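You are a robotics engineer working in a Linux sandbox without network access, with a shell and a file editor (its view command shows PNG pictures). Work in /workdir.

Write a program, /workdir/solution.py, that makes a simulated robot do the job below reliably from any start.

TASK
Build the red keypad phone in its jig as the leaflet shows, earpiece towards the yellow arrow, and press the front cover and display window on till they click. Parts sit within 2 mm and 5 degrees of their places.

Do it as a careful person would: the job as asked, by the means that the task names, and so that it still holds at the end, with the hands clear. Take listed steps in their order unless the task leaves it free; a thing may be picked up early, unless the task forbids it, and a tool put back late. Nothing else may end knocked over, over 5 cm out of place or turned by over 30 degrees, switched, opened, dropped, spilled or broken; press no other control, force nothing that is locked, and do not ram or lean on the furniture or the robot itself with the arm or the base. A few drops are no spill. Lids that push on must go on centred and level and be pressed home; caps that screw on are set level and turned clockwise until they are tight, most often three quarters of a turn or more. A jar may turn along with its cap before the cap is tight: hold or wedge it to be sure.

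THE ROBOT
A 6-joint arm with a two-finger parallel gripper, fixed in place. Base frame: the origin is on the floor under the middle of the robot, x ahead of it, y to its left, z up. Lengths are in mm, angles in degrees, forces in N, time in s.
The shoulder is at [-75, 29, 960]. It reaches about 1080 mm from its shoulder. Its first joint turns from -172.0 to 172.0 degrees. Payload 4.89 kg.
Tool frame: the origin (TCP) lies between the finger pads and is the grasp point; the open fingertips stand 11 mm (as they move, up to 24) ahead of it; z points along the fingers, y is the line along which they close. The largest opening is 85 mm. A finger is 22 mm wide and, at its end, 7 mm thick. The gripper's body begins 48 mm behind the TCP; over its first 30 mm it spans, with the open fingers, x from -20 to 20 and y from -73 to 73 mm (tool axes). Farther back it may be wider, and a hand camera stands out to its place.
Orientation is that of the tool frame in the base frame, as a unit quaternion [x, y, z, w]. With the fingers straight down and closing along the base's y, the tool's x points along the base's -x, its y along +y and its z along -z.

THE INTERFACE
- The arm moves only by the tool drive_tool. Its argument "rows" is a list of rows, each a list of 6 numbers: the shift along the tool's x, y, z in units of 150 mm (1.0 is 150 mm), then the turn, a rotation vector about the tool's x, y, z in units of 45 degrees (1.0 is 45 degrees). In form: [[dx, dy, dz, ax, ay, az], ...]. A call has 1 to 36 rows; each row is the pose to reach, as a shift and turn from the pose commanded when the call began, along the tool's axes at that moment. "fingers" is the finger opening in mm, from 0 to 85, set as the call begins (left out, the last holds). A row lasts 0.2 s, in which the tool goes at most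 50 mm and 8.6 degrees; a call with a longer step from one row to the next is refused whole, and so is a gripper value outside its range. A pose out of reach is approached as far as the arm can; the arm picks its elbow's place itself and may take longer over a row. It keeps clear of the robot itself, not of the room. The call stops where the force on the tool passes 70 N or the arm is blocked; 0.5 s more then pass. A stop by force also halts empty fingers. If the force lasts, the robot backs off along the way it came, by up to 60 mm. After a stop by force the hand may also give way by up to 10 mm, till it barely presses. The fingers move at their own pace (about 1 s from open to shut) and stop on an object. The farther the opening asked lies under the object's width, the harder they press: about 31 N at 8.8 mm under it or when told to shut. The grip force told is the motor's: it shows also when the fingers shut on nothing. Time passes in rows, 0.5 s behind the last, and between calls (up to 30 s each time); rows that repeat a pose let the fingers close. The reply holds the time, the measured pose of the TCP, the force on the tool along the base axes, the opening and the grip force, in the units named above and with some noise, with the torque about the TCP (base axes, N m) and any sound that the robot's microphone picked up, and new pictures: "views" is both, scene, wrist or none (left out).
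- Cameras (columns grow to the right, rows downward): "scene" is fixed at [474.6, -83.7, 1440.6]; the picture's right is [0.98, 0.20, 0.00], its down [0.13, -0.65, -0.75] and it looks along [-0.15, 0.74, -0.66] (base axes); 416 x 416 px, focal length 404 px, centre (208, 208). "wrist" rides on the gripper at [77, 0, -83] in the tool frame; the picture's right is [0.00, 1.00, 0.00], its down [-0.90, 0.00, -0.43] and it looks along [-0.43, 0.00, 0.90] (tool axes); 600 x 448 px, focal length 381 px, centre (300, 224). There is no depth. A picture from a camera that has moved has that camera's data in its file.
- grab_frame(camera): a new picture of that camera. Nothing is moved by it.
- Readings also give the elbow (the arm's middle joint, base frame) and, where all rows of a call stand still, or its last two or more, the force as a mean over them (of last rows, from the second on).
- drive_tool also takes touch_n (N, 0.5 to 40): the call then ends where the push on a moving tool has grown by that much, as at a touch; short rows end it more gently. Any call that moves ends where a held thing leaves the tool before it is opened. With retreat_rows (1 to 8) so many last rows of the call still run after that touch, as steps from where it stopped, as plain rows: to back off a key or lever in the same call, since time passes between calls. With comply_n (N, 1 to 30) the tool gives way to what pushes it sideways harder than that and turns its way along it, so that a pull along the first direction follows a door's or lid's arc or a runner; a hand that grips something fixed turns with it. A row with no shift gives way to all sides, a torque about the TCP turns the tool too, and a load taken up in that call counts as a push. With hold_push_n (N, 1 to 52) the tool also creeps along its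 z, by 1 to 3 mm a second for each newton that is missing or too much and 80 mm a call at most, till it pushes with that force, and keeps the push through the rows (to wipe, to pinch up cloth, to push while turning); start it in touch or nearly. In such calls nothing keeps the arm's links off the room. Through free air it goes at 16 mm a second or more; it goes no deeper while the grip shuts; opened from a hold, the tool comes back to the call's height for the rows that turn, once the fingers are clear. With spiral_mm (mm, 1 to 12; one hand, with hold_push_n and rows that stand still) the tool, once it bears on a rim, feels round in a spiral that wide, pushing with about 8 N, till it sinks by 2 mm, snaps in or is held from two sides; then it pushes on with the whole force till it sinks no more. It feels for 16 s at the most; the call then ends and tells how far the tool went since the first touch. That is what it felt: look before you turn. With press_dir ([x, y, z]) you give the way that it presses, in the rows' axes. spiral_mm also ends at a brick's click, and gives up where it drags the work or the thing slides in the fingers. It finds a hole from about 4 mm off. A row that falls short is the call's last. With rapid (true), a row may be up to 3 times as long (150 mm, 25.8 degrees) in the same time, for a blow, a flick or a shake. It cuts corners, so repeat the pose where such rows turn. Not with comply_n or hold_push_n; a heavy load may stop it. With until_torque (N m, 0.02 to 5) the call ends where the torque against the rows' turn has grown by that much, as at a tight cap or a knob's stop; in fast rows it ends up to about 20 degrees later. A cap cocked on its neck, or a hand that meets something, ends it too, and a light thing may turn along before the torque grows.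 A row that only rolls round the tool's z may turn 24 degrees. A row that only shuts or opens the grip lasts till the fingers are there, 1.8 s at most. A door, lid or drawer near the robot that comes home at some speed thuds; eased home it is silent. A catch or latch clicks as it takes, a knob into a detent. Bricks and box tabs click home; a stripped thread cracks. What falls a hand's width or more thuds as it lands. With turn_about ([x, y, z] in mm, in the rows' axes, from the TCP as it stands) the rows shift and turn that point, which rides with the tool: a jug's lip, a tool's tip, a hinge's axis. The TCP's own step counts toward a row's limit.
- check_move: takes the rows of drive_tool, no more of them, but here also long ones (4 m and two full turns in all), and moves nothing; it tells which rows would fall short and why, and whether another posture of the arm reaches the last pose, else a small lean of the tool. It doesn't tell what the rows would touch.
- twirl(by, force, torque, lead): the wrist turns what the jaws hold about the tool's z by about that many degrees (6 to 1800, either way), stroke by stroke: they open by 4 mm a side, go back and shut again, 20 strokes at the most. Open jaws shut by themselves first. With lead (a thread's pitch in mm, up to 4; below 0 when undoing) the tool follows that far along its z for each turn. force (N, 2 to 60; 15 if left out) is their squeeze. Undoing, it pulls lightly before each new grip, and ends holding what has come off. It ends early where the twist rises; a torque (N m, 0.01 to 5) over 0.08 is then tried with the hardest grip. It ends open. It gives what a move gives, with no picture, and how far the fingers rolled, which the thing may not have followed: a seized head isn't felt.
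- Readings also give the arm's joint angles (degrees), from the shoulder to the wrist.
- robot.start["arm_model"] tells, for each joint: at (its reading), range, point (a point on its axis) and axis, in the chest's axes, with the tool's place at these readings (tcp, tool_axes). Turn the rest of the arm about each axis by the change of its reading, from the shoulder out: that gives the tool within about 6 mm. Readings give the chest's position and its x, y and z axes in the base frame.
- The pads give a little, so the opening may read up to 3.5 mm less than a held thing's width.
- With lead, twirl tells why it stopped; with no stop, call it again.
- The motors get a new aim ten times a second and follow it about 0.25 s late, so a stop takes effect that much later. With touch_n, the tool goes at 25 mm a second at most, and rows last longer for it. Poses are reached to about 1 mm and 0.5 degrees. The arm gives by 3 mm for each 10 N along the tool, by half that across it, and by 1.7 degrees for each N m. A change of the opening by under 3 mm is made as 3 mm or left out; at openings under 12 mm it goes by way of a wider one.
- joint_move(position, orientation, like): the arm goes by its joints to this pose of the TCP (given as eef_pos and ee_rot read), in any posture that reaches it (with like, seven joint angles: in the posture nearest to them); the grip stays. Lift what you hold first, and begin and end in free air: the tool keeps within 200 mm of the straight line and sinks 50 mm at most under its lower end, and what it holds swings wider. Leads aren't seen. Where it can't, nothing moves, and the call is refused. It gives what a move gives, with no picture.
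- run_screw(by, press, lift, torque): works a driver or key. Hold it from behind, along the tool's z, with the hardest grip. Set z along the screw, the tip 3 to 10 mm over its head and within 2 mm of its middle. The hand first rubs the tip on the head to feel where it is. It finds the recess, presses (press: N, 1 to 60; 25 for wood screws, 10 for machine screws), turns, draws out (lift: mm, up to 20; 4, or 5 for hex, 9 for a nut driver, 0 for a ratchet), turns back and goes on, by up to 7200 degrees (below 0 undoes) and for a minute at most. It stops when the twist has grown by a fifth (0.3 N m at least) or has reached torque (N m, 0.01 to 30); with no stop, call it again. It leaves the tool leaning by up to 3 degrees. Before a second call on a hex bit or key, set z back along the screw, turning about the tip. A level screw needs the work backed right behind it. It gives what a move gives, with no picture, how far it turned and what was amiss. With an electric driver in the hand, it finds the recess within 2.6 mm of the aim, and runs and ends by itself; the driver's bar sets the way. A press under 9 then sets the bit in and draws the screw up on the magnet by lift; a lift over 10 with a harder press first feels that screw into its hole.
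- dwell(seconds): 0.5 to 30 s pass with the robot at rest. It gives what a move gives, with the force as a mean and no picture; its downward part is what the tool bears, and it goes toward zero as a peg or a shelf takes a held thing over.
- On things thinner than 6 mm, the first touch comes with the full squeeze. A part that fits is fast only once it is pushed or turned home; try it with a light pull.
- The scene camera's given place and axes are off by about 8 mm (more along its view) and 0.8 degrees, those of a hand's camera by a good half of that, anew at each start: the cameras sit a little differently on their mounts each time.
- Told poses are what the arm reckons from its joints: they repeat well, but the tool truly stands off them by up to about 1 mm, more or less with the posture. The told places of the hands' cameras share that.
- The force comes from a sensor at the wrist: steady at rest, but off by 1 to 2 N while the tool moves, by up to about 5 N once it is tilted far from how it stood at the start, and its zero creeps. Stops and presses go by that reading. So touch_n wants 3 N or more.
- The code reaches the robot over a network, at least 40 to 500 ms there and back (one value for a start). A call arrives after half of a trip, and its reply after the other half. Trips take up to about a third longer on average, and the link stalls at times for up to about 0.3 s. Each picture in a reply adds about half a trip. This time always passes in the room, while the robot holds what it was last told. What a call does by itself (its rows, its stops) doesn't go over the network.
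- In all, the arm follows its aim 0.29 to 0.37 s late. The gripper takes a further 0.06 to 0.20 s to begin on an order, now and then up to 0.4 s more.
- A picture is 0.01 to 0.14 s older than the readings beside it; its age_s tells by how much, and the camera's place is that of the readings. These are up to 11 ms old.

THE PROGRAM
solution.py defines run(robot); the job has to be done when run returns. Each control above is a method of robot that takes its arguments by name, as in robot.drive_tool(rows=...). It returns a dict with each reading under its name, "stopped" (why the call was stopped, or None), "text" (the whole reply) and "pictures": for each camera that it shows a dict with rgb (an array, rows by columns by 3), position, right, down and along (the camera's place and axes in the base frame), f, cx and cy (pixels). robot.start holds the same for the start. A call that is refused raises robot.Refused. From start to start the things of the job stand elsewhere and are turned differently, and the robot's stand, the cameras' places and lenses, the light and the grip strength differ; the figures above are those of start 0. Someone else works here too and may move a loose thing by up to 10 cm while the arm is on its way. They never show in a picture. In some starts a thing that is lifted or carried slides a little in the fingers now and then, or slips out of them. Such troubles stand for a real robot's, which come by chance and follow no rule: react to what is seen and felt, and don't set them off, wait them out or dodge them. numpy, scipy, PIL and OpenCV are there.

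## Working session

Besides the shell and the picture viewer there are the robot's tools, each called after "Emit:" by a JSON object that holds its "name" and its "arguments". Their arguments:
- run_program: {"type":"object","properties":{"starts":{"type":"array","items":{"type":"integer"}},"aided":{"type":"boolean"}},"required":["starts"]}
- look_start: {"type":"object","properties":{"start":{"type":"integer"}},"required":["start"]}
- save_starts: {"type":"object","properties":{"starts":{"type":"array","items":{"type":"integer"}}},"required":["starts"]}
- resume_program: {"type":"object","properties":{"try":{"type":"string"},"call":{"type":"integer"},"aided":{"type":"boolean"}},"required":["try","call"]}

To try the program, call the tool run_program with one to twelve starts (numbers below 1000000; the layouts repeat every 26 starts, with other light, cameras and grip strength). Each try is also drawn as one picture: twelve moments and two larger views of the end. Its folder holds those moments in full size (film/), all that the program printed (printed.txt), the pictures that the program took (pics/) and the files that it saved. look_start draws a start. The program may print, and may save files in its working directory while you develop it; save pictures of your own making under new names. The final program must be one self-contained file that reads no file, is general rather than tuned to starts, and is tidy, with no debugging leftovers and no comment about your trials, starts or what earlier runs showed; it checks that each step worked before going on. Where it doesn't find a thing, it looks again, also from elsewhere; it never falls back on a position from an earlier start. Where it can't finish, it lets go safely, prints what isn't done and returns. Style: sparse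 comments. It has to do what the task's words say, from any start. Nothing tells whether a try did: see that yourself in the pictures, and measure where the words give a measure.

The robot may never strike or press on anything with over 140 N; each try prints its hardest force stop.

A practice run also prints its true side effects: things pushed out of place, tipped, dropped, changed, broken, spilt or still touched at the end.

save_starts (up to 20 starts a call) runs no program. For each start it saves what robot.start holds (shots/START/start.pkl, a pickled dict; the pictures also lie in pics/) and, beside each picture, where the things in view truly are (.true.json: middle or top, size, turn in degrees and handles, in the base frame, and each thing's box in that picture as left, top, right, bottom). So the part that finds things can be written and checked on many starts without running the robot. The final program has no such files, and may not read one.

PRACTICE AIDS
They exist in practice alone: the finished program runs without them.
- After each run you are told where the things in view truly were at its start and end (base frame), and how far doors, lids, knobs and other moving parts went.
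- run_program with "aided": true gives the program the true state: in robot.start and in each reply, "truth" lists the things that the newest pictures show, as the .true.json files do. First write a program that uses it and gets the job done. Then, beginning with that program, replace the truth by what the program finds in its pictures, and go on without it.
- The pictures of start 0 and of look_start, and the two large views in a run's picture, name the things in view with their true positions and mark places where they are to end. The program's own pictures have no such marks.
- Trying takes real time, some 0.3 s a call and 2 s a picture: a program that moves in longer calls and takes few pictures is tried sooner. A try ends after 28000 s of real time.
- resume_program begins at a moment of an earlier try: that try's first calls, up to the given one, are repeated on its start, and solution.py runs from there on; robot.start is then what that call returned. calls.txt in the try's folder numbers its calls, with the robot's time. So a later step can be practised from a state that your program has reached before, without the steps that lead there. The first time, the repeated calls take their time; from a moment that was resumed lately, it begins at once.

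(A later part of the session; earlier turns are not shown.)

```bash
cd /workdir; cat runs/053_start66/log.txt | cut -c1-220 | head -200
```

```text
c0 p0 scene [0.59, 0.26, 0.77, 0.26, 0.41, 0.24]
c2 p1 jig [ 469.68  734.15  754.44 |  0.47 -0.30  -45.60] s0.80 c0.74 v0.72 arrow [0.9901301264762878, 0.012462308630347252]
c22 p9     [0.8  0.75 0.78 0.78 0.77 0.77 0.78 0.79 0.78]
c22 p9 mount [-0.82 -0.67  1.67 -0.02  0.56  0.01] [ 467.51  735.57  752.70 |  0.11  0.14  -45.32] 0.83 touch 752.71
c22 p9 == back shell
c30 p13   hits [(0.36, [154.0, -71.0, -6.0]), (0.36, [157.0, -67.0, -11.0]), (0.32, [-255.0, -245.0, -12.0]), (0.31, [158.0, -67.0, -6.0]), (0.31, [-255.0, -246.0, -7.0])]
c34 p15   inspect [ 530.68  577.49  746.63 |  0.19  0.15  -27.67] q0.06 [156.84 -66.24  -5.56] None [0.06]
c42 p19   traces []
c44 p20   hits [(0.33, [156.0, -68.0, 1.0]), (0.3, [155.0, -67.0, -11.0])]
c48 p22   inspect [ 530.70  577.56  746.46 |  0.23  0.12  -27.69] q0.06 [156.8  -66.17  -5.73] None [0.06]
c48 p22   hits [(0.36, [156.0, -68.0, -11.0]), (0.35, [154.0, -75.0, 1.0]), (0.33, [160.0, -68.0, 1.0]), (0.31, [-258.0, -242.0, -12.0]), (0.3, [156.0, -64.0, -11.0])]
c52 p24   inspect [ 530.63  577.50  746.70 |  0.12 -0.04  -27.66] q0.06 [156.8  -66.26  -5.49] None [0.06]
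c56 p26   inspect [ 111.90  742.11  740.63 | -0.14  0.22 -137.44] q0.50 [-254.66 -248.29  -12.23] None [0.5]
c56 p26   grasp [  0.    0.  -22.8] yaw -90.00 54 0 True 11 5.00 5.25
c59 p27   before [ 0.14  0.27 -0.06 -0.24 -0.03  0.  ] s0.61 c0.83 v0.99
c61 p27   at False high 0.30
c63 p28   gripped 54.00 18.30 [-0.05  0.12  0.32 -0.14 -0.13  0.01] s0.60 c0.82 v0.96
c64 p28   DROP [-186.2  -189.38   21.89   -3.17   -2.78 -109.48]
back shell: it slipped on purpose
c66 p28   TROUBLE [ 203.30  735.40  797.90 | -3.66  0.02  115.10]
c73 p30   inspect [ 201.28  734.48  739.97 | -0.36  0.17 -155.19] q0.45 [-186.38 -190.1   -12.83] None [0.45]
c73 p30     by battery [-194.24  -46.99    4.85] 0.06
c73 p30     by aerial block [-234.86 -122.22   -7.89] 0.03
c73 p30     by loudspeaker [-182.85  -62.84   -6.03] 0.07
c73 p30     by shaker motor [-147.93  -89.02    1.01] 0.05
c73 p30     by circuit board [-199.28  -37.63    0.  ] 0.01
c73 p30     by display [-201.5   -73.13   -5.52] 0.05
c73 p30     by earpiece [-213.78  -95.14   -2.06] 0.07
c73 p30     by key mat [-197.61  -63.97   -8.4 ] 0.04
c73 p30     by display window [-198.86  -43.17   -3.46] 0.12
c73 p30   grasp [  0.    0.  -22.8] yaw -90.00 54 0 True 11 5.00 5.25
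c76 p31   before [ 0.08  0.22 -0.01 -0.17 -0.03  0.01] s0.62 c0.77 v0.99
c78 p31   at False high 0.24
c80 p32   gripped 54.00 18.60 [-0.3   0.08  0.19 -0.23  0.25  0.29] s0.60 c0.77 v0.95
c83 p33   held [ 0.07 -0.01  0.04  0.05  0.02  0.02] s0.60 c0.58 v0.96 off [ 0.26  0.39 14.15  0.29 -0.08 -0.32]
c85 p34   held [ 0.07 -0.05  0.03 -0.05  0.02  0.02] s0.60 c0.58 v0.96 off [-0.2  -0.18  6.72 -0.37  0.39  0.17]
c86 p34   down [-0.7, -0.5, 2.5]
c87 p35   held [0.07 0.01 0.04 0.09 0.04 0.02] s0.61 c0.58 v0.95 off [-0.11 -0.18  0.14 -0.06  0.31  0.2 ]
c93 p37   inspect [ 467.39  735.40  752.59 | -0.11 -0.06  -45.17] q0.46 [ 0.04 -0.2  -0.1 ] None [0.46]
c93 p37   CHECK [ 0.04 -0.2  -0.1  -0.22 -0.2   0.16]
c95 p37   FEEL -0.48
c96 p37 == battery
c96 p37   hits [(0.83, [-271.0, 36.0, -1.0]), (0.56, [-193.0, -32.0, -0.0]), (0.54, [-190.0, -22.0, -0.0]), (0.43, [-272.0, 39.0, -1.0]), (0.38, [-269.0, 19.0, -1.0])]
c100 p39   inspect [ 302.20  954.09  752.48 | -0.31  0.36  -43.54] q0.55 [-271.62   36.1    -0.95] None [0.55]
c100 p39   grasp [ -0.    11.24 -25.78] yaw 90.00 36.00 20 False 11 3.80 3.61
c102 p40   spot [   0. -140.  -12.    0.    0.  -90.] 0.01
c105 p41   before [ 0.29 -0.16  0.    0.05 -0.    0.13] s0.77 c0.95 v1.00
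c107 p41   at False high 0.21
c109 p42   gripped 36.10 17.20 [-0.16  0.17  0.5   0.07  0.26  0.07] s0.74 c0.80 v0.80
c118 p44   inspect [ 367.91  637.48  740.28 | -0.45 -0.14 -135.45] q0.52 [  -0.25 -139.81  -12.16] None [0.52]
c118 p44   grasp [  0.71   0.   -22.67] yaw -0.00 52 -2 True 11 3.40 4.91
c120 p45   before [ 0.18  0.11  0.01 -0.03 -0.09  0.06] s0.72 c0.90 v1.00
c122 p45   at False high -0.31
c124 p46   gripped 52.10 18.50 [-0.84  0.15  0.04 -0.03 -0.59  0.15] s0.72 c0.87 v0.87
c125 p46   DROP [  0.31 -93.05  22.17   0.72  10.55 -91.76]
battery: it slipped on purpose
c127 p46   TROUBLE [ 400.30  664.80  796.60 |  6.47  8.30 -137.96]
c133 p48     base [-0.01 -0.5  -0.03  0.    0.    0.01] s0.61 c0.71 v0.84
c133 p48   inspect [ 393.40  660.12  740.97 |  0.82 -0.57 -138.65] q0.47 [   1.58 -105.77  -11.53] None [0.47]
c133 p48     by aerial block [ 30.28 -41.75   2.57] 0.01
c133 p48     by loudspeaker [-18.74 -64.83  -5.86] 0.07
c133 p48     by key mat [ -7.13 -70.18  -0.26] 0.02
c133 p48     by front cover [-0.5   3.97 -4.28] 0.31
c133 p48   grasp [  0.    0.  -22.5] yaw 0.00 52 0 True 11 3.40 4.93
c135 p49   before [-0.2   0.67  0.   -0.12 -0.02 -0.28] s0.72 c0.93 v1.00
c138 p49   at False high -0.68
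c140 p50   gripped 52.10 18.70 [ 0.46 -0.02 -0.59 -0.14  0.08  0.24] s0.60 c0.83 v0.87
c143 p51     base [ 0.05  0.39 -0.04 -0.    0.    0.04] s0.62 c0.62 v0.56
c143 p51   held [ 0.   -0.07 -0.01 -0.16  0.12 -0.07] s0.65 c0.37 v0.87 off [ 0.07  0.19 11.95 -0.29  0.34 -0.62]
c145 p52     base [-0.   -0.   -0.04  0.   -0.   -0.01] s0.64 c0.59 v0.61
c145 p52   held [-0.1  -0.19 -0.02 -0.05  0.53 -0.21] s0.69 c0.44 v0.87 off [-0.54  0.31  4.8   0.35  0.41  0.26]
c147 p53     base [ 0.05  0.02 -0.02  0.    0.   -0.04] s0.65 c0.61 v0.60
c147 p53   held [-0.12 -0.2  -0.02 -0.05  0.45 -0.24] s0.70 c0.44 v0.87 off [-0.36 -0.76  4.8  -0.13 -0.21  0.22]
c149 p54     base [-0.05 -0.   -0.02 -0.    0.    0.03] s0.65 c0.63 v0.59
c149 p54   held [-0.11 -0.2  -0.02 -0.05  0.46 -0.24] s0.70 c0.43 v0.87 off [ 0.61  0.29  5.67 -0.1  -0.19  0.18]
c151 p55     base [ 0.01  0.   -0.01 -0.    0.   -0.05] s0.66 c0.56 v0.60
c151 p55   held [-0.1  -0.2  -0.02 -0.05  0.5  -0.21] s0.69 c0.40 v0.87 off [-0.46  0.19  4.57 -0.18  0.34 -0.25]
c152 p55   down [-0.1, -0.2, -0.1]
c153 p56     base [-0.45  0.04 -0.01  0.   -0.   -0.11] s0.64 c0.51 v0.57
c153 p56   held [-0.16 -0.2  -0.03 -0.05  0.43 -0.27] s0.63 c0.46 v0.87 off [-0.01  0.22  1.67 -0.15  0.27 -0.21]
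c159 p58     base [ 0.    0.15  0.   -0.   -0.    0.01] s0.63 c0.63 v0.99
c159 p58   inspect [ 457.08  726.22  754.68 | -0.28  0.13  -45.09] q0.53 [ -0.69 -13.98   2.  ] None [0.53]
c159 p58   CHECK [-0.33  0.12  0.13 -0.28  0.13  0.19]
c161 p58   FEEL -0.33
c162 p58 == aerial block
c170 p62   hits [(0.49, [-268.0, -39.0, -1.0]), (0.29, [-261.0, -39.0, -1.0]), (0.28, [-277.0, -39.0, -1.0])]
c174 p64   inspect [ 250.76  899.23  753.19 |  1.74  0.41  136.65] q0.42 [-268.77  -39.05   -0.1 ] None [0.42]
c174 p64   grasp [  1.7    0.   -26.31] yaw -0.00 11 -4 True 11 3.80 4.97
c176 p65   before [ 0.21 -0.19 -0.    0.   -0.04 -0.05] s0.62 c0.64 v1.00
c178 p65   at False high -0.20
c180 p66   gripped 11.00 17.70 [ 1.05  0.02 -0.25  0.   -0.26 -0.03] s0.58 c0.10 v0.76
c181 p66   DROP [-190.39  -39.61   21.61  -10.59   17.66   23.77]
aerial block: it slipped on purpose
c183 p66   TROUBLE [ 315.10  842.60  799.10 |  6.22 23.05  -22.94]
c189 p68   inspect [ 302.70  843.45  751.31 |  0.81 -1.82  129.08] q0.37 [-192.59  -41.34   -1.79] None [0.37]
c189 p68   hits [(0.68, [157.0, -67.0, -6.0]), (0.65, [157.0, -66.0, -6.0]), (0.55, [156.0, -67.0, -6.0]), (0.54, [-2.0, 3.0, -7.0]), (0.51, [0.0, 4.0, -7.0])]
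c189 p68   grasp [  0.   0. -26.] yaw 0.00 11 0 True 11 3.80 5.01
c191 p69   before [-0.74  1.06  0.02  0.01  0.18 -0.31] s0.51 c0.67 v1.00
c194 p69   at False high 0.05
c195 p69   stop: stopped in row 2: the held thing left the tool; the commanded pose is now the measured one [ 303.90  844.30  778.60 | -0.21  0.35  -50.67] [-0.1, -0.7, 1.5]
c197 p70   gripped 12.20 10.30 [ 0.65 -0.23  0.67 -0.04 -0.24 -0.09] s0.53 c0.30 v1.00
c200 p71   slid? [-0.51 -0.06  0.01  0.06  0.5   0.2 ] [ 0.04 -0.17 -1.49  0.13  6.38  0.43] s0.44 vs 0.37
c200 p71     base [ 0.02 -0.   -0.    0.   -0.   -0.04] s0.64 c0.64 v0.60
c200 p71   held [-0.51 -0.06  0.01  0.06  0.5   0.2 ] s0.44 c0.24 v0.99 off [-0.24  0.13 11.69  0.25  6.37  0.49]
c202 p72     base [-0.04 -0.1   0.    0.    0.    0.05] s0.62 c0.60 v0.50
c202 p72   held [-0.01 -0.07  0.04  0.08  0.1   0.21] s0.47 c0.37 v0.77 off [-0.23 -0.09  7.3   0.26  0.07  0.12]
c203 p72   down [0.8, 1.0, -1.1]
c204 p73     base [ 0.17 -0.11  0.03  0.    0.   -0.13] s0.62 c0.62 v0.46
c204 p73   held [ 0.   -0.07  0.04  0.08  0.06  0.2 ] s0.44 c0.30 v0.77 off [-0.22  1.11  2.5   0.5   0.11  0.13]
c206 p74     base [-0.85 -0.67  0.01 -0.   -0.   -0.61] s0.54 c0.64 v0.48
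c206 p74   held [ 0.   -0.06  0.04  0.07  0.06  0.2 ] s0.45 c0.30 v0.77 off [ 1.27  1.47  7.01 -0.    0.05  0.8 ]
c208 p75     base [-0.58 -0.64  0.01  0.   -0.   -0.52] s0.53 c0.63 v0.47
c208 p75   held [-0.   -0.05  0.03  0.06  0.05  0.19] s0.46 c0.33 v0.77 off [ 1.24  1.19  6.9   0.19 -0.    0.32]
c210 p76     base [ 0.19 -1.85 -0.   -0.    0.   -1.12] s0.51 c0.58 v0.48
c210 p76   held [ 0.   -0.05  0.05  0.06  0.09  0.18] s0.45 c0.28 v0.77 off [0.58 1.23 7.04 0.2  0.06 1.41]
c212 p77     base [ 0.04 -0.5   0.   -0.    0.    0.08] s0.57 c0.65 v0.47
c212 p77   held [ 0.01 -0.06  0.05  0.07  0.09  0.19] s0.47 c0.36 v0.77 off [ 0.43  1.5   7.07 -0.22  0.03  0.47]
c214 p78     base [ 0.05 -1.58  0.   -0.   -0.   -0.02] s0.59 c0.71 v0.45
c214 p78   held [-0.01 -0.05  0.05  0.06  0.09  0.17] s0.47 c0.39 v0.77 off [ 0.06  1.58  7.04  0.11  0.03 -0.22]
c215 p78   resync [ 0.88 -1.09 -2.47  0.44 -0.07  0.42]
c216 p79     base [-0.02 -0.87 -0.   -0.   -0.   -0.06] s0.58 c0.71 v0.45
c216 p79   held [ 0.01 -0.04  0.04  0.06  0.07  0.19] s0.46 c0.33 v0.78 off [ 0.04  1.6   7.02  0.24 -0.01 -0.2 ]
c218 p79   down [0.6, -0.2, -0.4]
c219 p80     base [ 0.14 -0.51 -0.   -0.   -0.    0.16] s0.48 c0.70 v0.44
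c219 p80   held [ 0.   -0.03  0.03  0.06  0.04  0.17] s0.47 c0.34 v0.78 off [-0.32 -0.19  7.07  0.22 -0.05 -0.03]
c225 p82     base [ 0.61 -1.13  0.05  0.   -0.    1.24] s0.33 c0.56 v0.86
c225 p82   inspect [ 427.53  692.69  757.77 | -18.99 -1.92  133.49] q0.42 [  2.37 -58.57   5.18] None [0.42]
c225 p82   CHECK [ 0.78 -0.47  3.18 18.99  2.07  0.66]
c227 p82   FEEL 7.13
c229 p82   nudged 1.09 [0.1, -1.2, 3.0]
c234 p84     base [0.73 0.03 0.07 0.   0.   0.93] s0.33 c0.54 v0.89
c234 p84   inspect [ 427.09  694.79  758.59 | 27.04 17.70  -39.39] q0.42 [  0.56 -57.4    6.  ] None [0.42]
c234 p84   CHECK [-1.07  0.62  4.   26.98 19.29  3.47]
c236 p84   FEEL 7.13
c238 p84   nudged -0.21 [-0.4, 0.0, -1.0]
c243 p86     base [ 1.07 -1.82  0.05 -0.    0.    1.19] s0.41 c0.62 v0.87
c243 p86   inspect [ 429.34  691.19  753.53 | 10.33 13.91  -41.78] q0.32 [  4.72 -58.35   0.95] None [0.32]
c243 p86   CHECK [ 3.11 -0.15 -1.06  9.89 14.39  4.37]
c245 p86   FEEL 4.33
c247 p86   nudged 1.40 [1.1, -0.8, 3.3]
c252 p88     base [ 0.97 -1.35  0.06 -0.01 -0.    1.04] s0.41 c0.58 v0.88
c252 p88   inspect [ 426.30  689.61  759.33 |  0.91  0.03  132.55] q0.23 [  3.69 -61.61   6.75] None [0.23]
c260 p92   traces [(10.7, [-15.0, -43.0, 0.0]), (10.6, [8.0, -43.0, 0.0]), (10.3, [-1.0, 62.0, -0.0]), (10.3, [-61.0, 2.0, -0.0]), (9.9, [-4.0, -70.0, 0.0]), (9.7, [2.0, 67.0, -0.0])]
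c264 p94     base [ 0.93 -1.97  0.06 -0.01 -0.01  0.98] s0.42 c0.60 v0.85
c264 p94   inspect [ 425.98  689.30  759.43 |  3.32  0.09  132.80] q0.42 [  3.69 -62.05   6.86] None [0.42]
c264 p94   grasp [  0.   0. -26.] yaw 0.00 11 0 True 11 3.80 5.01
c266 p95   before [ 0.39 -0.24  0.    0.02  0.03  0.11] s0.60 c0.73 v1.00
c268 p95   at True high 3.50
aerial block: something is in the way of the fingers
c268 p95   TROUBLE [ 427.30  689.50  788.90 |  3.19 -0.14  -47.18]
c274 p97     base [ 0.95 -1.12  0.03 -0.   -0.    1.13] s0.43 c0.61 v0.88
c274 p97   inspect [ 427.49  689.26  755.81 | -8.97 -1.79  -47.48] q0.33 [  4.79 -61.01   3.24] None [0.33]
c274 p97   CHECK [ 3.28 -2.81  1.22 -8.97 -1.79 -0.12]
c276 p97   FEEL 4.73
c278 p97   nudged 1.00 [1.2, -1.4, 4.0]
c283 p99     base [ 0.88  1.34  0.06 -0.01 -0.    0.91] s0.42 c0.59 v0.86
c283 p99   inspect [ 427.51  689.93  756.37 | -20.04 -4.94  -49.05] q0.33 [  4.32 -60.52   3.8 ] None [0.33]
c283 p99   CHECK [  2.8   -2.35   1.78 -20.17  -4.62  -2.41]
c285 p99   FEEL 4.33
c287 p99   nudged 1.60 [0.2, -2.3, 3.3]
c292 p101     base [ 0.85 -0.32  0.05  0.   -0.    1.33] s0.35 c0.71 v0.88
c292 p101   inspect [ 431.34  693.58  756.08 |  1.92 -0.29  -46.17] q0.34 [  4.42 -55.24   3.5 ] None [0.34]
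c292 p101   CHECK [ 2.69  2.94  1.49  1.93 -0.27  1.33]
c294 p101   FEEL 4.33
c296 p101   nudged 1.40 [0.4, -0.1, 2.3]
c301 p103     base [ 0.7   0.9   0.05 -0.01 -0.    0.93] s0.41 c0.59 v0.84
c301 p103   inspect [ 429.63  691.96  756.20 |  2.90 -1.03  -46.62] q0.35 [  4.37 -57.59   3.62] None [0.35]
c301 p103   grasp [  0.07  -1.85 -28.75] yaw -90.00 26.00 4 False 3 0.60 -8.34
c301 p103   drag [15.  0. -0.] [ 429.37  691.84  785.78 |  0.00 -0.00  -45.32]
c304 p103   dragged [ 9.13 -8.84  2.72] [-3.5, 4.0, 4.8]
c304 p103   resync [-2.2  -0.21  0.16  0.09 -0.38 -0.06]
c305 p103   resync [ 2.57 -0.01  2.88 -0.12  0.3   0.11]
c310 p105     base [ 0.41 -0.64  0.03 -0.    0.    0.37] s0.27 c0.56 v0.81
c310 p105   inspect [ 431.78  686.16  759.95 |  0.15 -1.02  -43.01] q0.29 [ 10.   -60.13   7.39] None [0.29]
c310 p105   grasp [  1.7    0.   -26.31] yaw -0.00 11 -4 True 11 3.80 4.37
c312 p106   before [ 0.16 -0.44  0.01 -0.04  0.07 -0.24] s0.61 c0.77 v1.00
c314 p106   at True high 3.31
aerial block: something is in the way of the fingers
c314 p106   TROUBLE [ 432.60  685.00  789.60 | -0.17  3.02  -42.96]
c320 p108     base [ 0.41 -0.43  0.01  0.    0.    0.44] s0.27 c0.57 v0.82
c320 p108   inspect [ 431.82  686.60  759.86 | -1.39 -0.71  -42.91] q0.29 [  9.71 -59.8    7.29] None [0.29]
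c320 p108   grasp [  0.     0.01 -24.65] yaw -90.00 26.00 0 False 11 4.60 3.84
c322 p109   spot [   0. -140.  -12.    0.    0.    0.] 0.01
c324 p110   before [ 0.16 -0.16  0.    0.    0.    0.02] s0.74 c0.48 v1.00
c326 p110   at True high 8.99
aerial block: something is in the way of the fingers
c326 p110   TROUBLE [ 432.10  687.00  793.50 | -0.64 -1.40 -132.87]
c332 p112     base [ 0.41 -0.65  0.01  0.    0.    0.51] s0.27 c0.58 v0.81
c332 p112   inspect [ 431.72  686.63  759.89 | -1.71 -0.81  -42.90] q0.29 [  9.62 -59.84   7.33] None [0.29]
c332 p112   grasp [  1.7    0.   -26.39] yaw -0.00 11 -4 True 11 3.80 3.36
c334 p113   before [ 0.2  -0.24  0.01 -0.    0.05 -0.1 ] s0.59 c0.76 v1.00
c336 p113   at True high 3.50
aerial block: something is in the way of the fingers
c336 p113   TROUBLE [ 432.70  686.30  789.80 |  1.83  3.10  -42.91]
c346 p117   hits [(0.55, [9.0, -58.0, 0.0]), (0.53, [9.0, -53.0, 0.0]), (0.38, [3.0, -58.0, 0.0]), (0.36, [1.0, -54.0, 0.0]), (0.36, [14.0, -57.0, 0.0])]
c350 p119     base [0.42 0.23 0.01 0.   0.   0.43] s0.27 c0.57 v0.85
c350 p119   inspect [ 431.89  686.92  759.87 | -1.63 -1.18  -43.06] q0.26 [  9.53 -59.52   7.31] None [0.26]
c350 p119   grasp [  0.     0.11 -26.1 ] yaw -90.00 26.00 12 False 11 4.00 3.10
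c352 p120   spot [   0. -140.  -12.    0.    0.    0.] 0.01
c354 p121   before [ 0.46 -0.22  0.01  0.06  0.    0.25] s0.67 c0.61 v1.00
```

```bash
cd /workdir; sed -n 200,344p runs/053_start66/log.txt | cut -c1-200; cat runs/053_start66/printed.txt | tail -40
```

```text
c354 p121   before [ 0.46 -0.22  0.01  0.06  0.    0.25] s0.67 c0.61 v1.00
c356 p121   at True high 7.52
aerial block: something is in the way of the fingers
c356 p121   TROUBLE [ 432.50  687.90  793.50 | -1.00 -13.48 -132.98]
c362 p123     base [ 0.48 -0.24  0.02  0.    0.    0.47] s0.27 c0.59 v0.83
c362 p123   inspect [ 431.78  686.93  759.87 | -1.69 -0.65  -42.84] q0.28 [  9.45 -59.59   7.3 ] None [0.28]
c362 p123   grasp [-11.49   0.   -27.26] yaw 0.00 11.00 24 False 11 3.20 2.61
c362 p123   drag [10.61 10.61 -0.  ] [ 431.85  687.09  789.44 |  0.00 -0.00  -45.32]
c365 p123   dragged [14.85  0.11 -0.94] [-2.9, -1.1, 5.5]
c365 p123   resync [-0.23 -0.15  0.4   0.03  0.08  0.14]
c366 p123   resync [ 0.21 -0.07  2.6  -0.    0.    0.11]
c371 p125     base [ 1.56  0.65 -0.01  0.   -0.    0.66] s0.18 c0.34 v0.80
c371 p125   inspect [ 447.23  686.37  758.57 | -0.82  6.54  137.74] q0.26 [ 20.71 -49.     6.02] None [0.26]
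c371 p125   grasp [  1.73  -0.   -26.55] yaw -0.00 11 -4 True 6 3.60 4.07
c373 p126   before [ 0.07 -0.04  0.   -0.02 -0.04 -0.12] s0.62 c0.77 v1.00
c375 p126   at True high 4.55
aerial block: something is in the way of the fingers
c375 p126   TROUBLE [ 445.90  686.60  789.70 | -0.84 -2.50  -42.00]
c381 p128     base [ 0.9   0.87 -0.01 -0.    0.    0.04] s0.16 c0.28 v0.79
c381 p128   inspect [ 447.00  686.12  758.60 |  0.70 -6.22  -42.36] q0.29 [ 20.73 -49.34   6.04] None [0.29]
c381 p128   grasp [  0.     3.2  -26.45] yaw -90.00 26.00 -16 False 11 3.40 3.13
c383 p129   spot [   0. -140.  -12.    0.    0.    0.] 0.01
c385 p130   before [ 0.21  0.08  0.   -0.02  0.02 -0.22] s0.64 c0.47 v1.00
c387 p130   at True high 7.43
aerial block: something is in the way of the fingers
c387 p130   TROUBLE [ 442.50  685.00  792.30 | -6.35 16.49 -130.53]
c393 p132     base [ 0.71  0.76  0.01 -0.    0.   -0.23] s0.16 c0.27 v0.79
c393 p132   inspect [ 446.82  686.27  758.56 |  0.14 -6.47  -42.65] q0.29 [ 20.5  -49.36   6.  ] None [0.29]
c393 p132   grasp [ 17.14   0.   -24.9 ] yaw 0.00 11.00 0 False 11 5.00 2.86
c393 p132   drag [ 10.61 -10.61   0.  ] [ 446.37  686.67  788.11 |  0.00 -0.00  -45.32]
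c396 p132   dragged [ -0.07 -13.27   0.69] [-0.1, 1.4, 4.5]
c396 p132   resync [-1.17 -1.13 -0.16  0.24 -0.01  0.16]
c397 p132   resync [ 1.21  1.06  2.4  -0.21  0.09 -0.  ]
c402 p134     base [ 0.1   0.9   0.03 -0.    0.    0.95] s0.19 c0.28 v0.79
c402 p134   inspect [ 446.68  672.77  759.39 | -0.20  0.21  136.51] q0.26 [ 29.99 -58.95   6.87] None [0.26]
c402 p134   grasp [  1.7    0.   -26.31] yaw -0.00 11 -4 True 11 3.80 4.18
c404 p135   before [ 0.09 -0.23  0.01 -0.    0.17  0.05] s0.58 c0.72 v1.00
c406 p135   at True high 3.69
aerial block: something is in the way of the fingers
c406 p135   TROUBLE [ 447.90  671.40  789.40 | -0.22  3.79  -43.32]
c412 p137     base [ 0.43  0.77  0.02 -0.    0.    0.72] s0.19 c0.29 v0.79
c412 p137   inspect [ 446.14  672.30  759.46 | -0.32  0.10  -43.44] q0.30 [ 29.95 -59.67   6.94] None [0.3]
c412 p137   grasp [  1.7    0.   -26.31] yaw -0.00 11 -4 True 11 3.80 3.23
c414 p138   before [ 0.22  0.12  0.01  0.    0.07 -0.29] s0.60 c0.79 v1.00
c416 p138   at True high 3.94
aerial block: something is in the way of the fingers
c416 p138   TROUBLE [ 447.50  671.20  789.70 |  0.51  4.36  -43.71]
c422 p140     base [-0.75 -0.   -0.02  0.    0.   -0.44] s0.16 c0.30 v0.77
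c422 p140   inspect [ 447.26  673.43  759.44 | -4.23 -0.01  -43.94] q0.28 [ 29.93 -58.08   6.92] None [0.28]
c422 p140   grasp [ 12.78   0.   -27.19] yaw -0.00 11.00 -20 False 11 3.00 3.21
c422 p140   drag [10.61 10.61 -0.  ] [ 447.53  673.71  789.00 |  0.00 -0.00  -45.32]
c425 p140   dragged [14.57  0.29 -0.3 ] [-2.4, -1.1, 3.9]
c425 p140   resync [-0.56  0.    0.2   0.19 -0.08 -0.03]
c426 p140   resync [ 0.92 -0.06  2.9  -0.11  0.04  0.  ]
c431 p142     base [ 0.09  0.93 -0.   -0.   -0.    0.84] s0.14 c0.18 v0.79
c431 p142   inspect [ 463.17  674.07  759.58 | -1.63  0.17  136.08] q0.24 [ 40.66 -46.32   7.07] None [0.24]
c439 p146   traces [(13.1, [3.0, -28.0, 0.0]), (12.1, [-19.0, 55.0, -0.0]), (11.8, [45.0, -51.0, 0.0]), (11.6, [-18.0, -46.0, 0.0]), (11.5, [44.0, 70.0, -0.0]), (11.3, [-8.0, 18.0, -0.0])]
c443 p148     reg [ 0.34  0.17  0.26  0.03 -0.    0.  ] 0.54
c443 p148     base [ 0.63  0.83  0.02 -0.   -0.    0.58] s0.13 c0.19 v0.80
c443 p148   inspect [ 463.39  674.09  759.32 | -3.10  0.24  135.92] q0.40 [ 40.81 -46.14   6.81] 0 [0.37 0.4  0.24 0.29 0.27]
c443 p148   grasp [  8.53   0.   -24.9 ] yaw 0.00 10.80 0 False 11 5.00 3.77
c445 p149   spot [   0. -140.  -12.   -0.    0.   80.] 0.01
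c447 p150   before [ 0.07 -0.05  0.01 -0.02  0.05 -0.27] s0.57 c0.80 v0.93
c449 p150   at True high 5.49
aerial block: something is in the way of the fingers
c449 p150   TROUBLE [ 469.00  667.40  789.70 | -2.96 -0.29  -44.06]
c455 p152     base [ 0.52  0.89  0.02 -0.    0.    0.63] s0.14 c0.18 v0.81
c455 p152   inspect [ 464.57  675.59  759.47 |  1.37 -0.10  -44.19] q0.28 [ 40.57 -44.25   6.96] None [0.28]
c455 p152   grasp [  1.7    0.   -26.31] yaw -0.00 11 -4 True 11 3.80 3.75
c457 p153   before [ 0.02 -0.08  0.01 -0.02  0.12  0.03] s0.59 c0.76 v1.00
c459 p153   at True high 3.32
aerial block: something is in the way of the fingers
c459 p153   TROUBLE [ 465.00  673.80  789.10 | -1.28  3.86  -44.05]
c465 p155     reg [-0.04  0.24  0.32 -0.02  0.03  0.02] 0.54
c465 p155     base [ 0.58  0.89  0.01 -0.    0.    0.56] s0.14 c0.19 v0.81
c465 p155   inspect [ 464.43  675.65  759.27 |  0.80  0.17  -44.22] q0.30 [ 40.43 -44.3    6.76] None [0.3]
c465 p155   grasp [ 14.38   0.   -27.02] yaw -0.00 11.00 -32 False 11 3.00 2.81
c465 p155   drag [10.61 10.61 -0.  ] [ 464.39  675.58  788.85 |  0.00 -0.00  -45.32]
c468 p155   dragged [14.51  0.32 -0.95] [-1.3, -2.0, 2.1]
c468 p155   resync [-0.61  0.16  0.79 -0.08  0.03 -0.03]
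c473 p157     base [ 0.47  1.44  0.   -0.    0.    0.81] s0.07 c0.01 v0.81
c473 p157   inspect [ 495.52  658.39  747.81 |  0.26 -14.86  134.57] q0.34 [ 74.59 -34.35  -4.64] None [0.34]
c473 p157     by loudspeaker [ 25.89 -63.78  -4.69] 0.06
c473 p157     by shaker motor [ 72.4  -10.07  -4.62] 0.10
c473 p157     by circuit board [-74.37 -31.48  -2.09] 0.07
c473 p157     by display [68.91 -4.31 -4.61] 0.05
c473 p157     by earpiece [74.44 -6.42 -2.47] 0.08
c473 p157     by key mat [140.14 -51.91  -2.14] 0.04
c473 p157     by front cover [ 67.93  22.09 -12.93] 0.20
c473 p157     by display window [74.42 -5.57 -3.42] 0.09
c473 p157   grasp [  0.   0. -26.] yaw 0.00 11 0 True 11 3.80 5.01
c475 p158   before [-0.25  0.2   0.01  0.    0.13 -0.04] s0.51 c0.67 v1.00
c477 p158   at True high 4.11
aerial block: something is in the way of the fingers
c477 p158   TROUBLE [ 499.90  654.00  777.10 |  0.33 15.07  -45.52]
c483 p160   inspect [ 495.38  658.24  747.91 | -3.13 16.20  -45.18] q0.30 [ 74.6  -34.56  -4.54] None [0.3]
c483 p160   hits [(0.68, [157.0, -67.0, -6.0]), (0.64, [158.0, -65.0, -6.0]), (0.55, [155.0, -67.0, -6.0]), (0.52, [35.0, 11.0, -7.0]), (0.5, [36.0, 10.0, -7.0])]
c483 p160     by loudspeaker [ 23.87 -67.29   2.09] 0.10
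c483 p160     by shaker motor [ 68.99 -11.04  -6.75] 0.09
c483 p160     by circuit board [73.3  22.01 -0.77] 0.01
c483 p160     by display [152.15 -44.    -2.02] 0.05
c483 p160     by earpiece [ 69.9  -13.5    0.01] 0.10
c483 p160     by key mat [146.48 -50.42   1.75] 0.03
c483 p160     by front cover [156.4  -66.42  -6.96] 0.49
c483 p160     by display window [147.63 -50.78  -1.9 ] 0.10
c483 p160   grasp [  1.7    0.   -26.31] yaw -0.00 11 -4 True 11 3.80 4.45
c485 p161   before [-0.25  0.29  0.    0.05 -0.02  0.09] s0.52 c0.65 v1.00
c487 p161   at True high 5.38
aerial block: something is in the way of the fingers
c487 p161   TROUBLE [ 502.90  653.50  778.10 |  3.10 20.25  -45.64]
c493 p163   inspect [ 496.18  658.30  748.17 | -2.95 15.51  -45.34] q0.30 [ 75.12 -33.95  -4.28] None [0.3]
c493 p163   hits [(0.68, [157.0, -67.0, -6.0]), (0.64, [158.0, -65.0, -6.0]), (0.55, [155.0, -67.0, -6.0]), (0.52, [35.0, 11.0, -7.0]), (0.5, [36.0, 10.0, -7.0])]
c493 p163     by loudspeaker [ 23.55 -68.03   0.88] 0.11
c493 p163     by shaker motor [61.62 -0.79 -8.79] 0.08
c493 p163     by circuit board [70.94 24.    1.86] 0.01
c493 p163     by display [151.86 -42.54  -1.72] 0.06
c493 p163     by earpiece [63.43  2.02 -5.15] 0.23
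c493 p163     by key mat [146.56 -50.27   2.08] 0.03
c493 p163     by front cover [156.6  -66.37  -6.77] 0.47
c493 p163     by display window [154.71 -47.65   6.28] 0.16
c493 p163   grasp [-14.29   0.   -24.9 ] yaw 0.00 11.00 0 False 11 4.80 3.67
c495 p164   spot [   0. -140.  -12.    0.    0.    0.] 0.01
c497 p165   before [-0.03 -0.36 -0.    0.02 -0.05  0.08] s0.60 c0.74 v1.00
c499 p165   at True high 5.13
aerial block: something is in the way of the fingers
c499 p165   TROUBLE [ 492.70  663.80  781.10 |  2.87 15.47  -45.30]
c509 p169   hits [(0.51, [73.0, -35.0, 0.0]), (0.51, [79.0, -36.0, 0.0]), (0.4, [76.0, -38.0, 0.0]), (0.39, [80.0, -35.0, 0.0]), (0.37, [70.0, -35.0, 0.0])]
c513 p171   inspect [ 495.03  658.55  747.10 | -10.23 17.44  -45.16] q0.36 [ 74.13 -34.6   -5.35] None [0.36]
c513 p171   hits [(0.69, [156.0, -66.0, -6.0]), (0.65, [157.0, -66.0, -6.0]), (0.56, [69.0, 18.0, -7.0]), (0.55, [156.0, -66.0, -6.0]), (0.36, [71.0, -13.0, -7.0])]
c513 p171     by loudspeaker [ 22.14 -68.29  -0.13] 0.13
c513 p171     by shaker motor [66.53 -2.45 -6.26] 0.08
c513 p171     by circuit board [73.07 22.73 -1.05] 0.01
c513 p171     by display [151.6  -42.42  -2.2 ] 0.07
c513 p171     by earpiece [65.17  2.97 -7.67] 0.20
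c513 p171     by key mat [153.67 -46.42  -1.08] 0.11
c513 p171     by front cover [156.26 -66.3   -7.06] 0.49
c513 p171     by display window [153.31 -44.58  -1.54] 0.19
c513 p171   grasp [-15.44   0.   -25.61] yaw 180.00 11.00 4 False 11 4.60 3.15
c515 p172   spot [   0. -140.  -12.    0.    0.    0.] 0.01
c517 p173   before [ 1.13 -0.41  0.01  0.01 -0.06 -0.78] s0.43 c0.87 v1.00
c519 p173   at True high 8.77
aerial block: something is in the way of the fingers
c519 p173   TROUBLE [ 494.00  666.50  784.20 | -10.50 -21.30  133.40]
Stopped: the aerial block could not be fitted. Not fitted: aerial block, loudspeaker, shaker motor, circuit board, display, earpiece, key mat, front cover, display window.
c522 p173 cpu 276.95
back shell: it slipped on purpose
battery: it slipped on purpose
aerial block: it slipped on purpose
aerial block: something is in the way of the fingers
aerial block: something is in the way of the fingers
aerial block: something is in the way of the fingers
aerial block: something is in the way of the fingers
aerial block: something is in the way of the fingers
aerial block: something is in the way of the fingers
aerial block: something is in the way of the fingers
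aerial block: something is in the way of the fingers
aerial block: something is in the way of the fingers
aerial block: something is in the way of the fingers
aerial block: something is in the way of the fingers
aerial block: something is in the way of the fingers
aerial block: something is in the way of the fingers
aerial block: something is in the way of the fingers
aerial block: something is in the way of the fingers
Stopped: the aerial block could not be fitted. Not fitted: aerial block, loudspeaker, shaker motor, circuit board, display, earpiece, key mat, front cover, display window.
```

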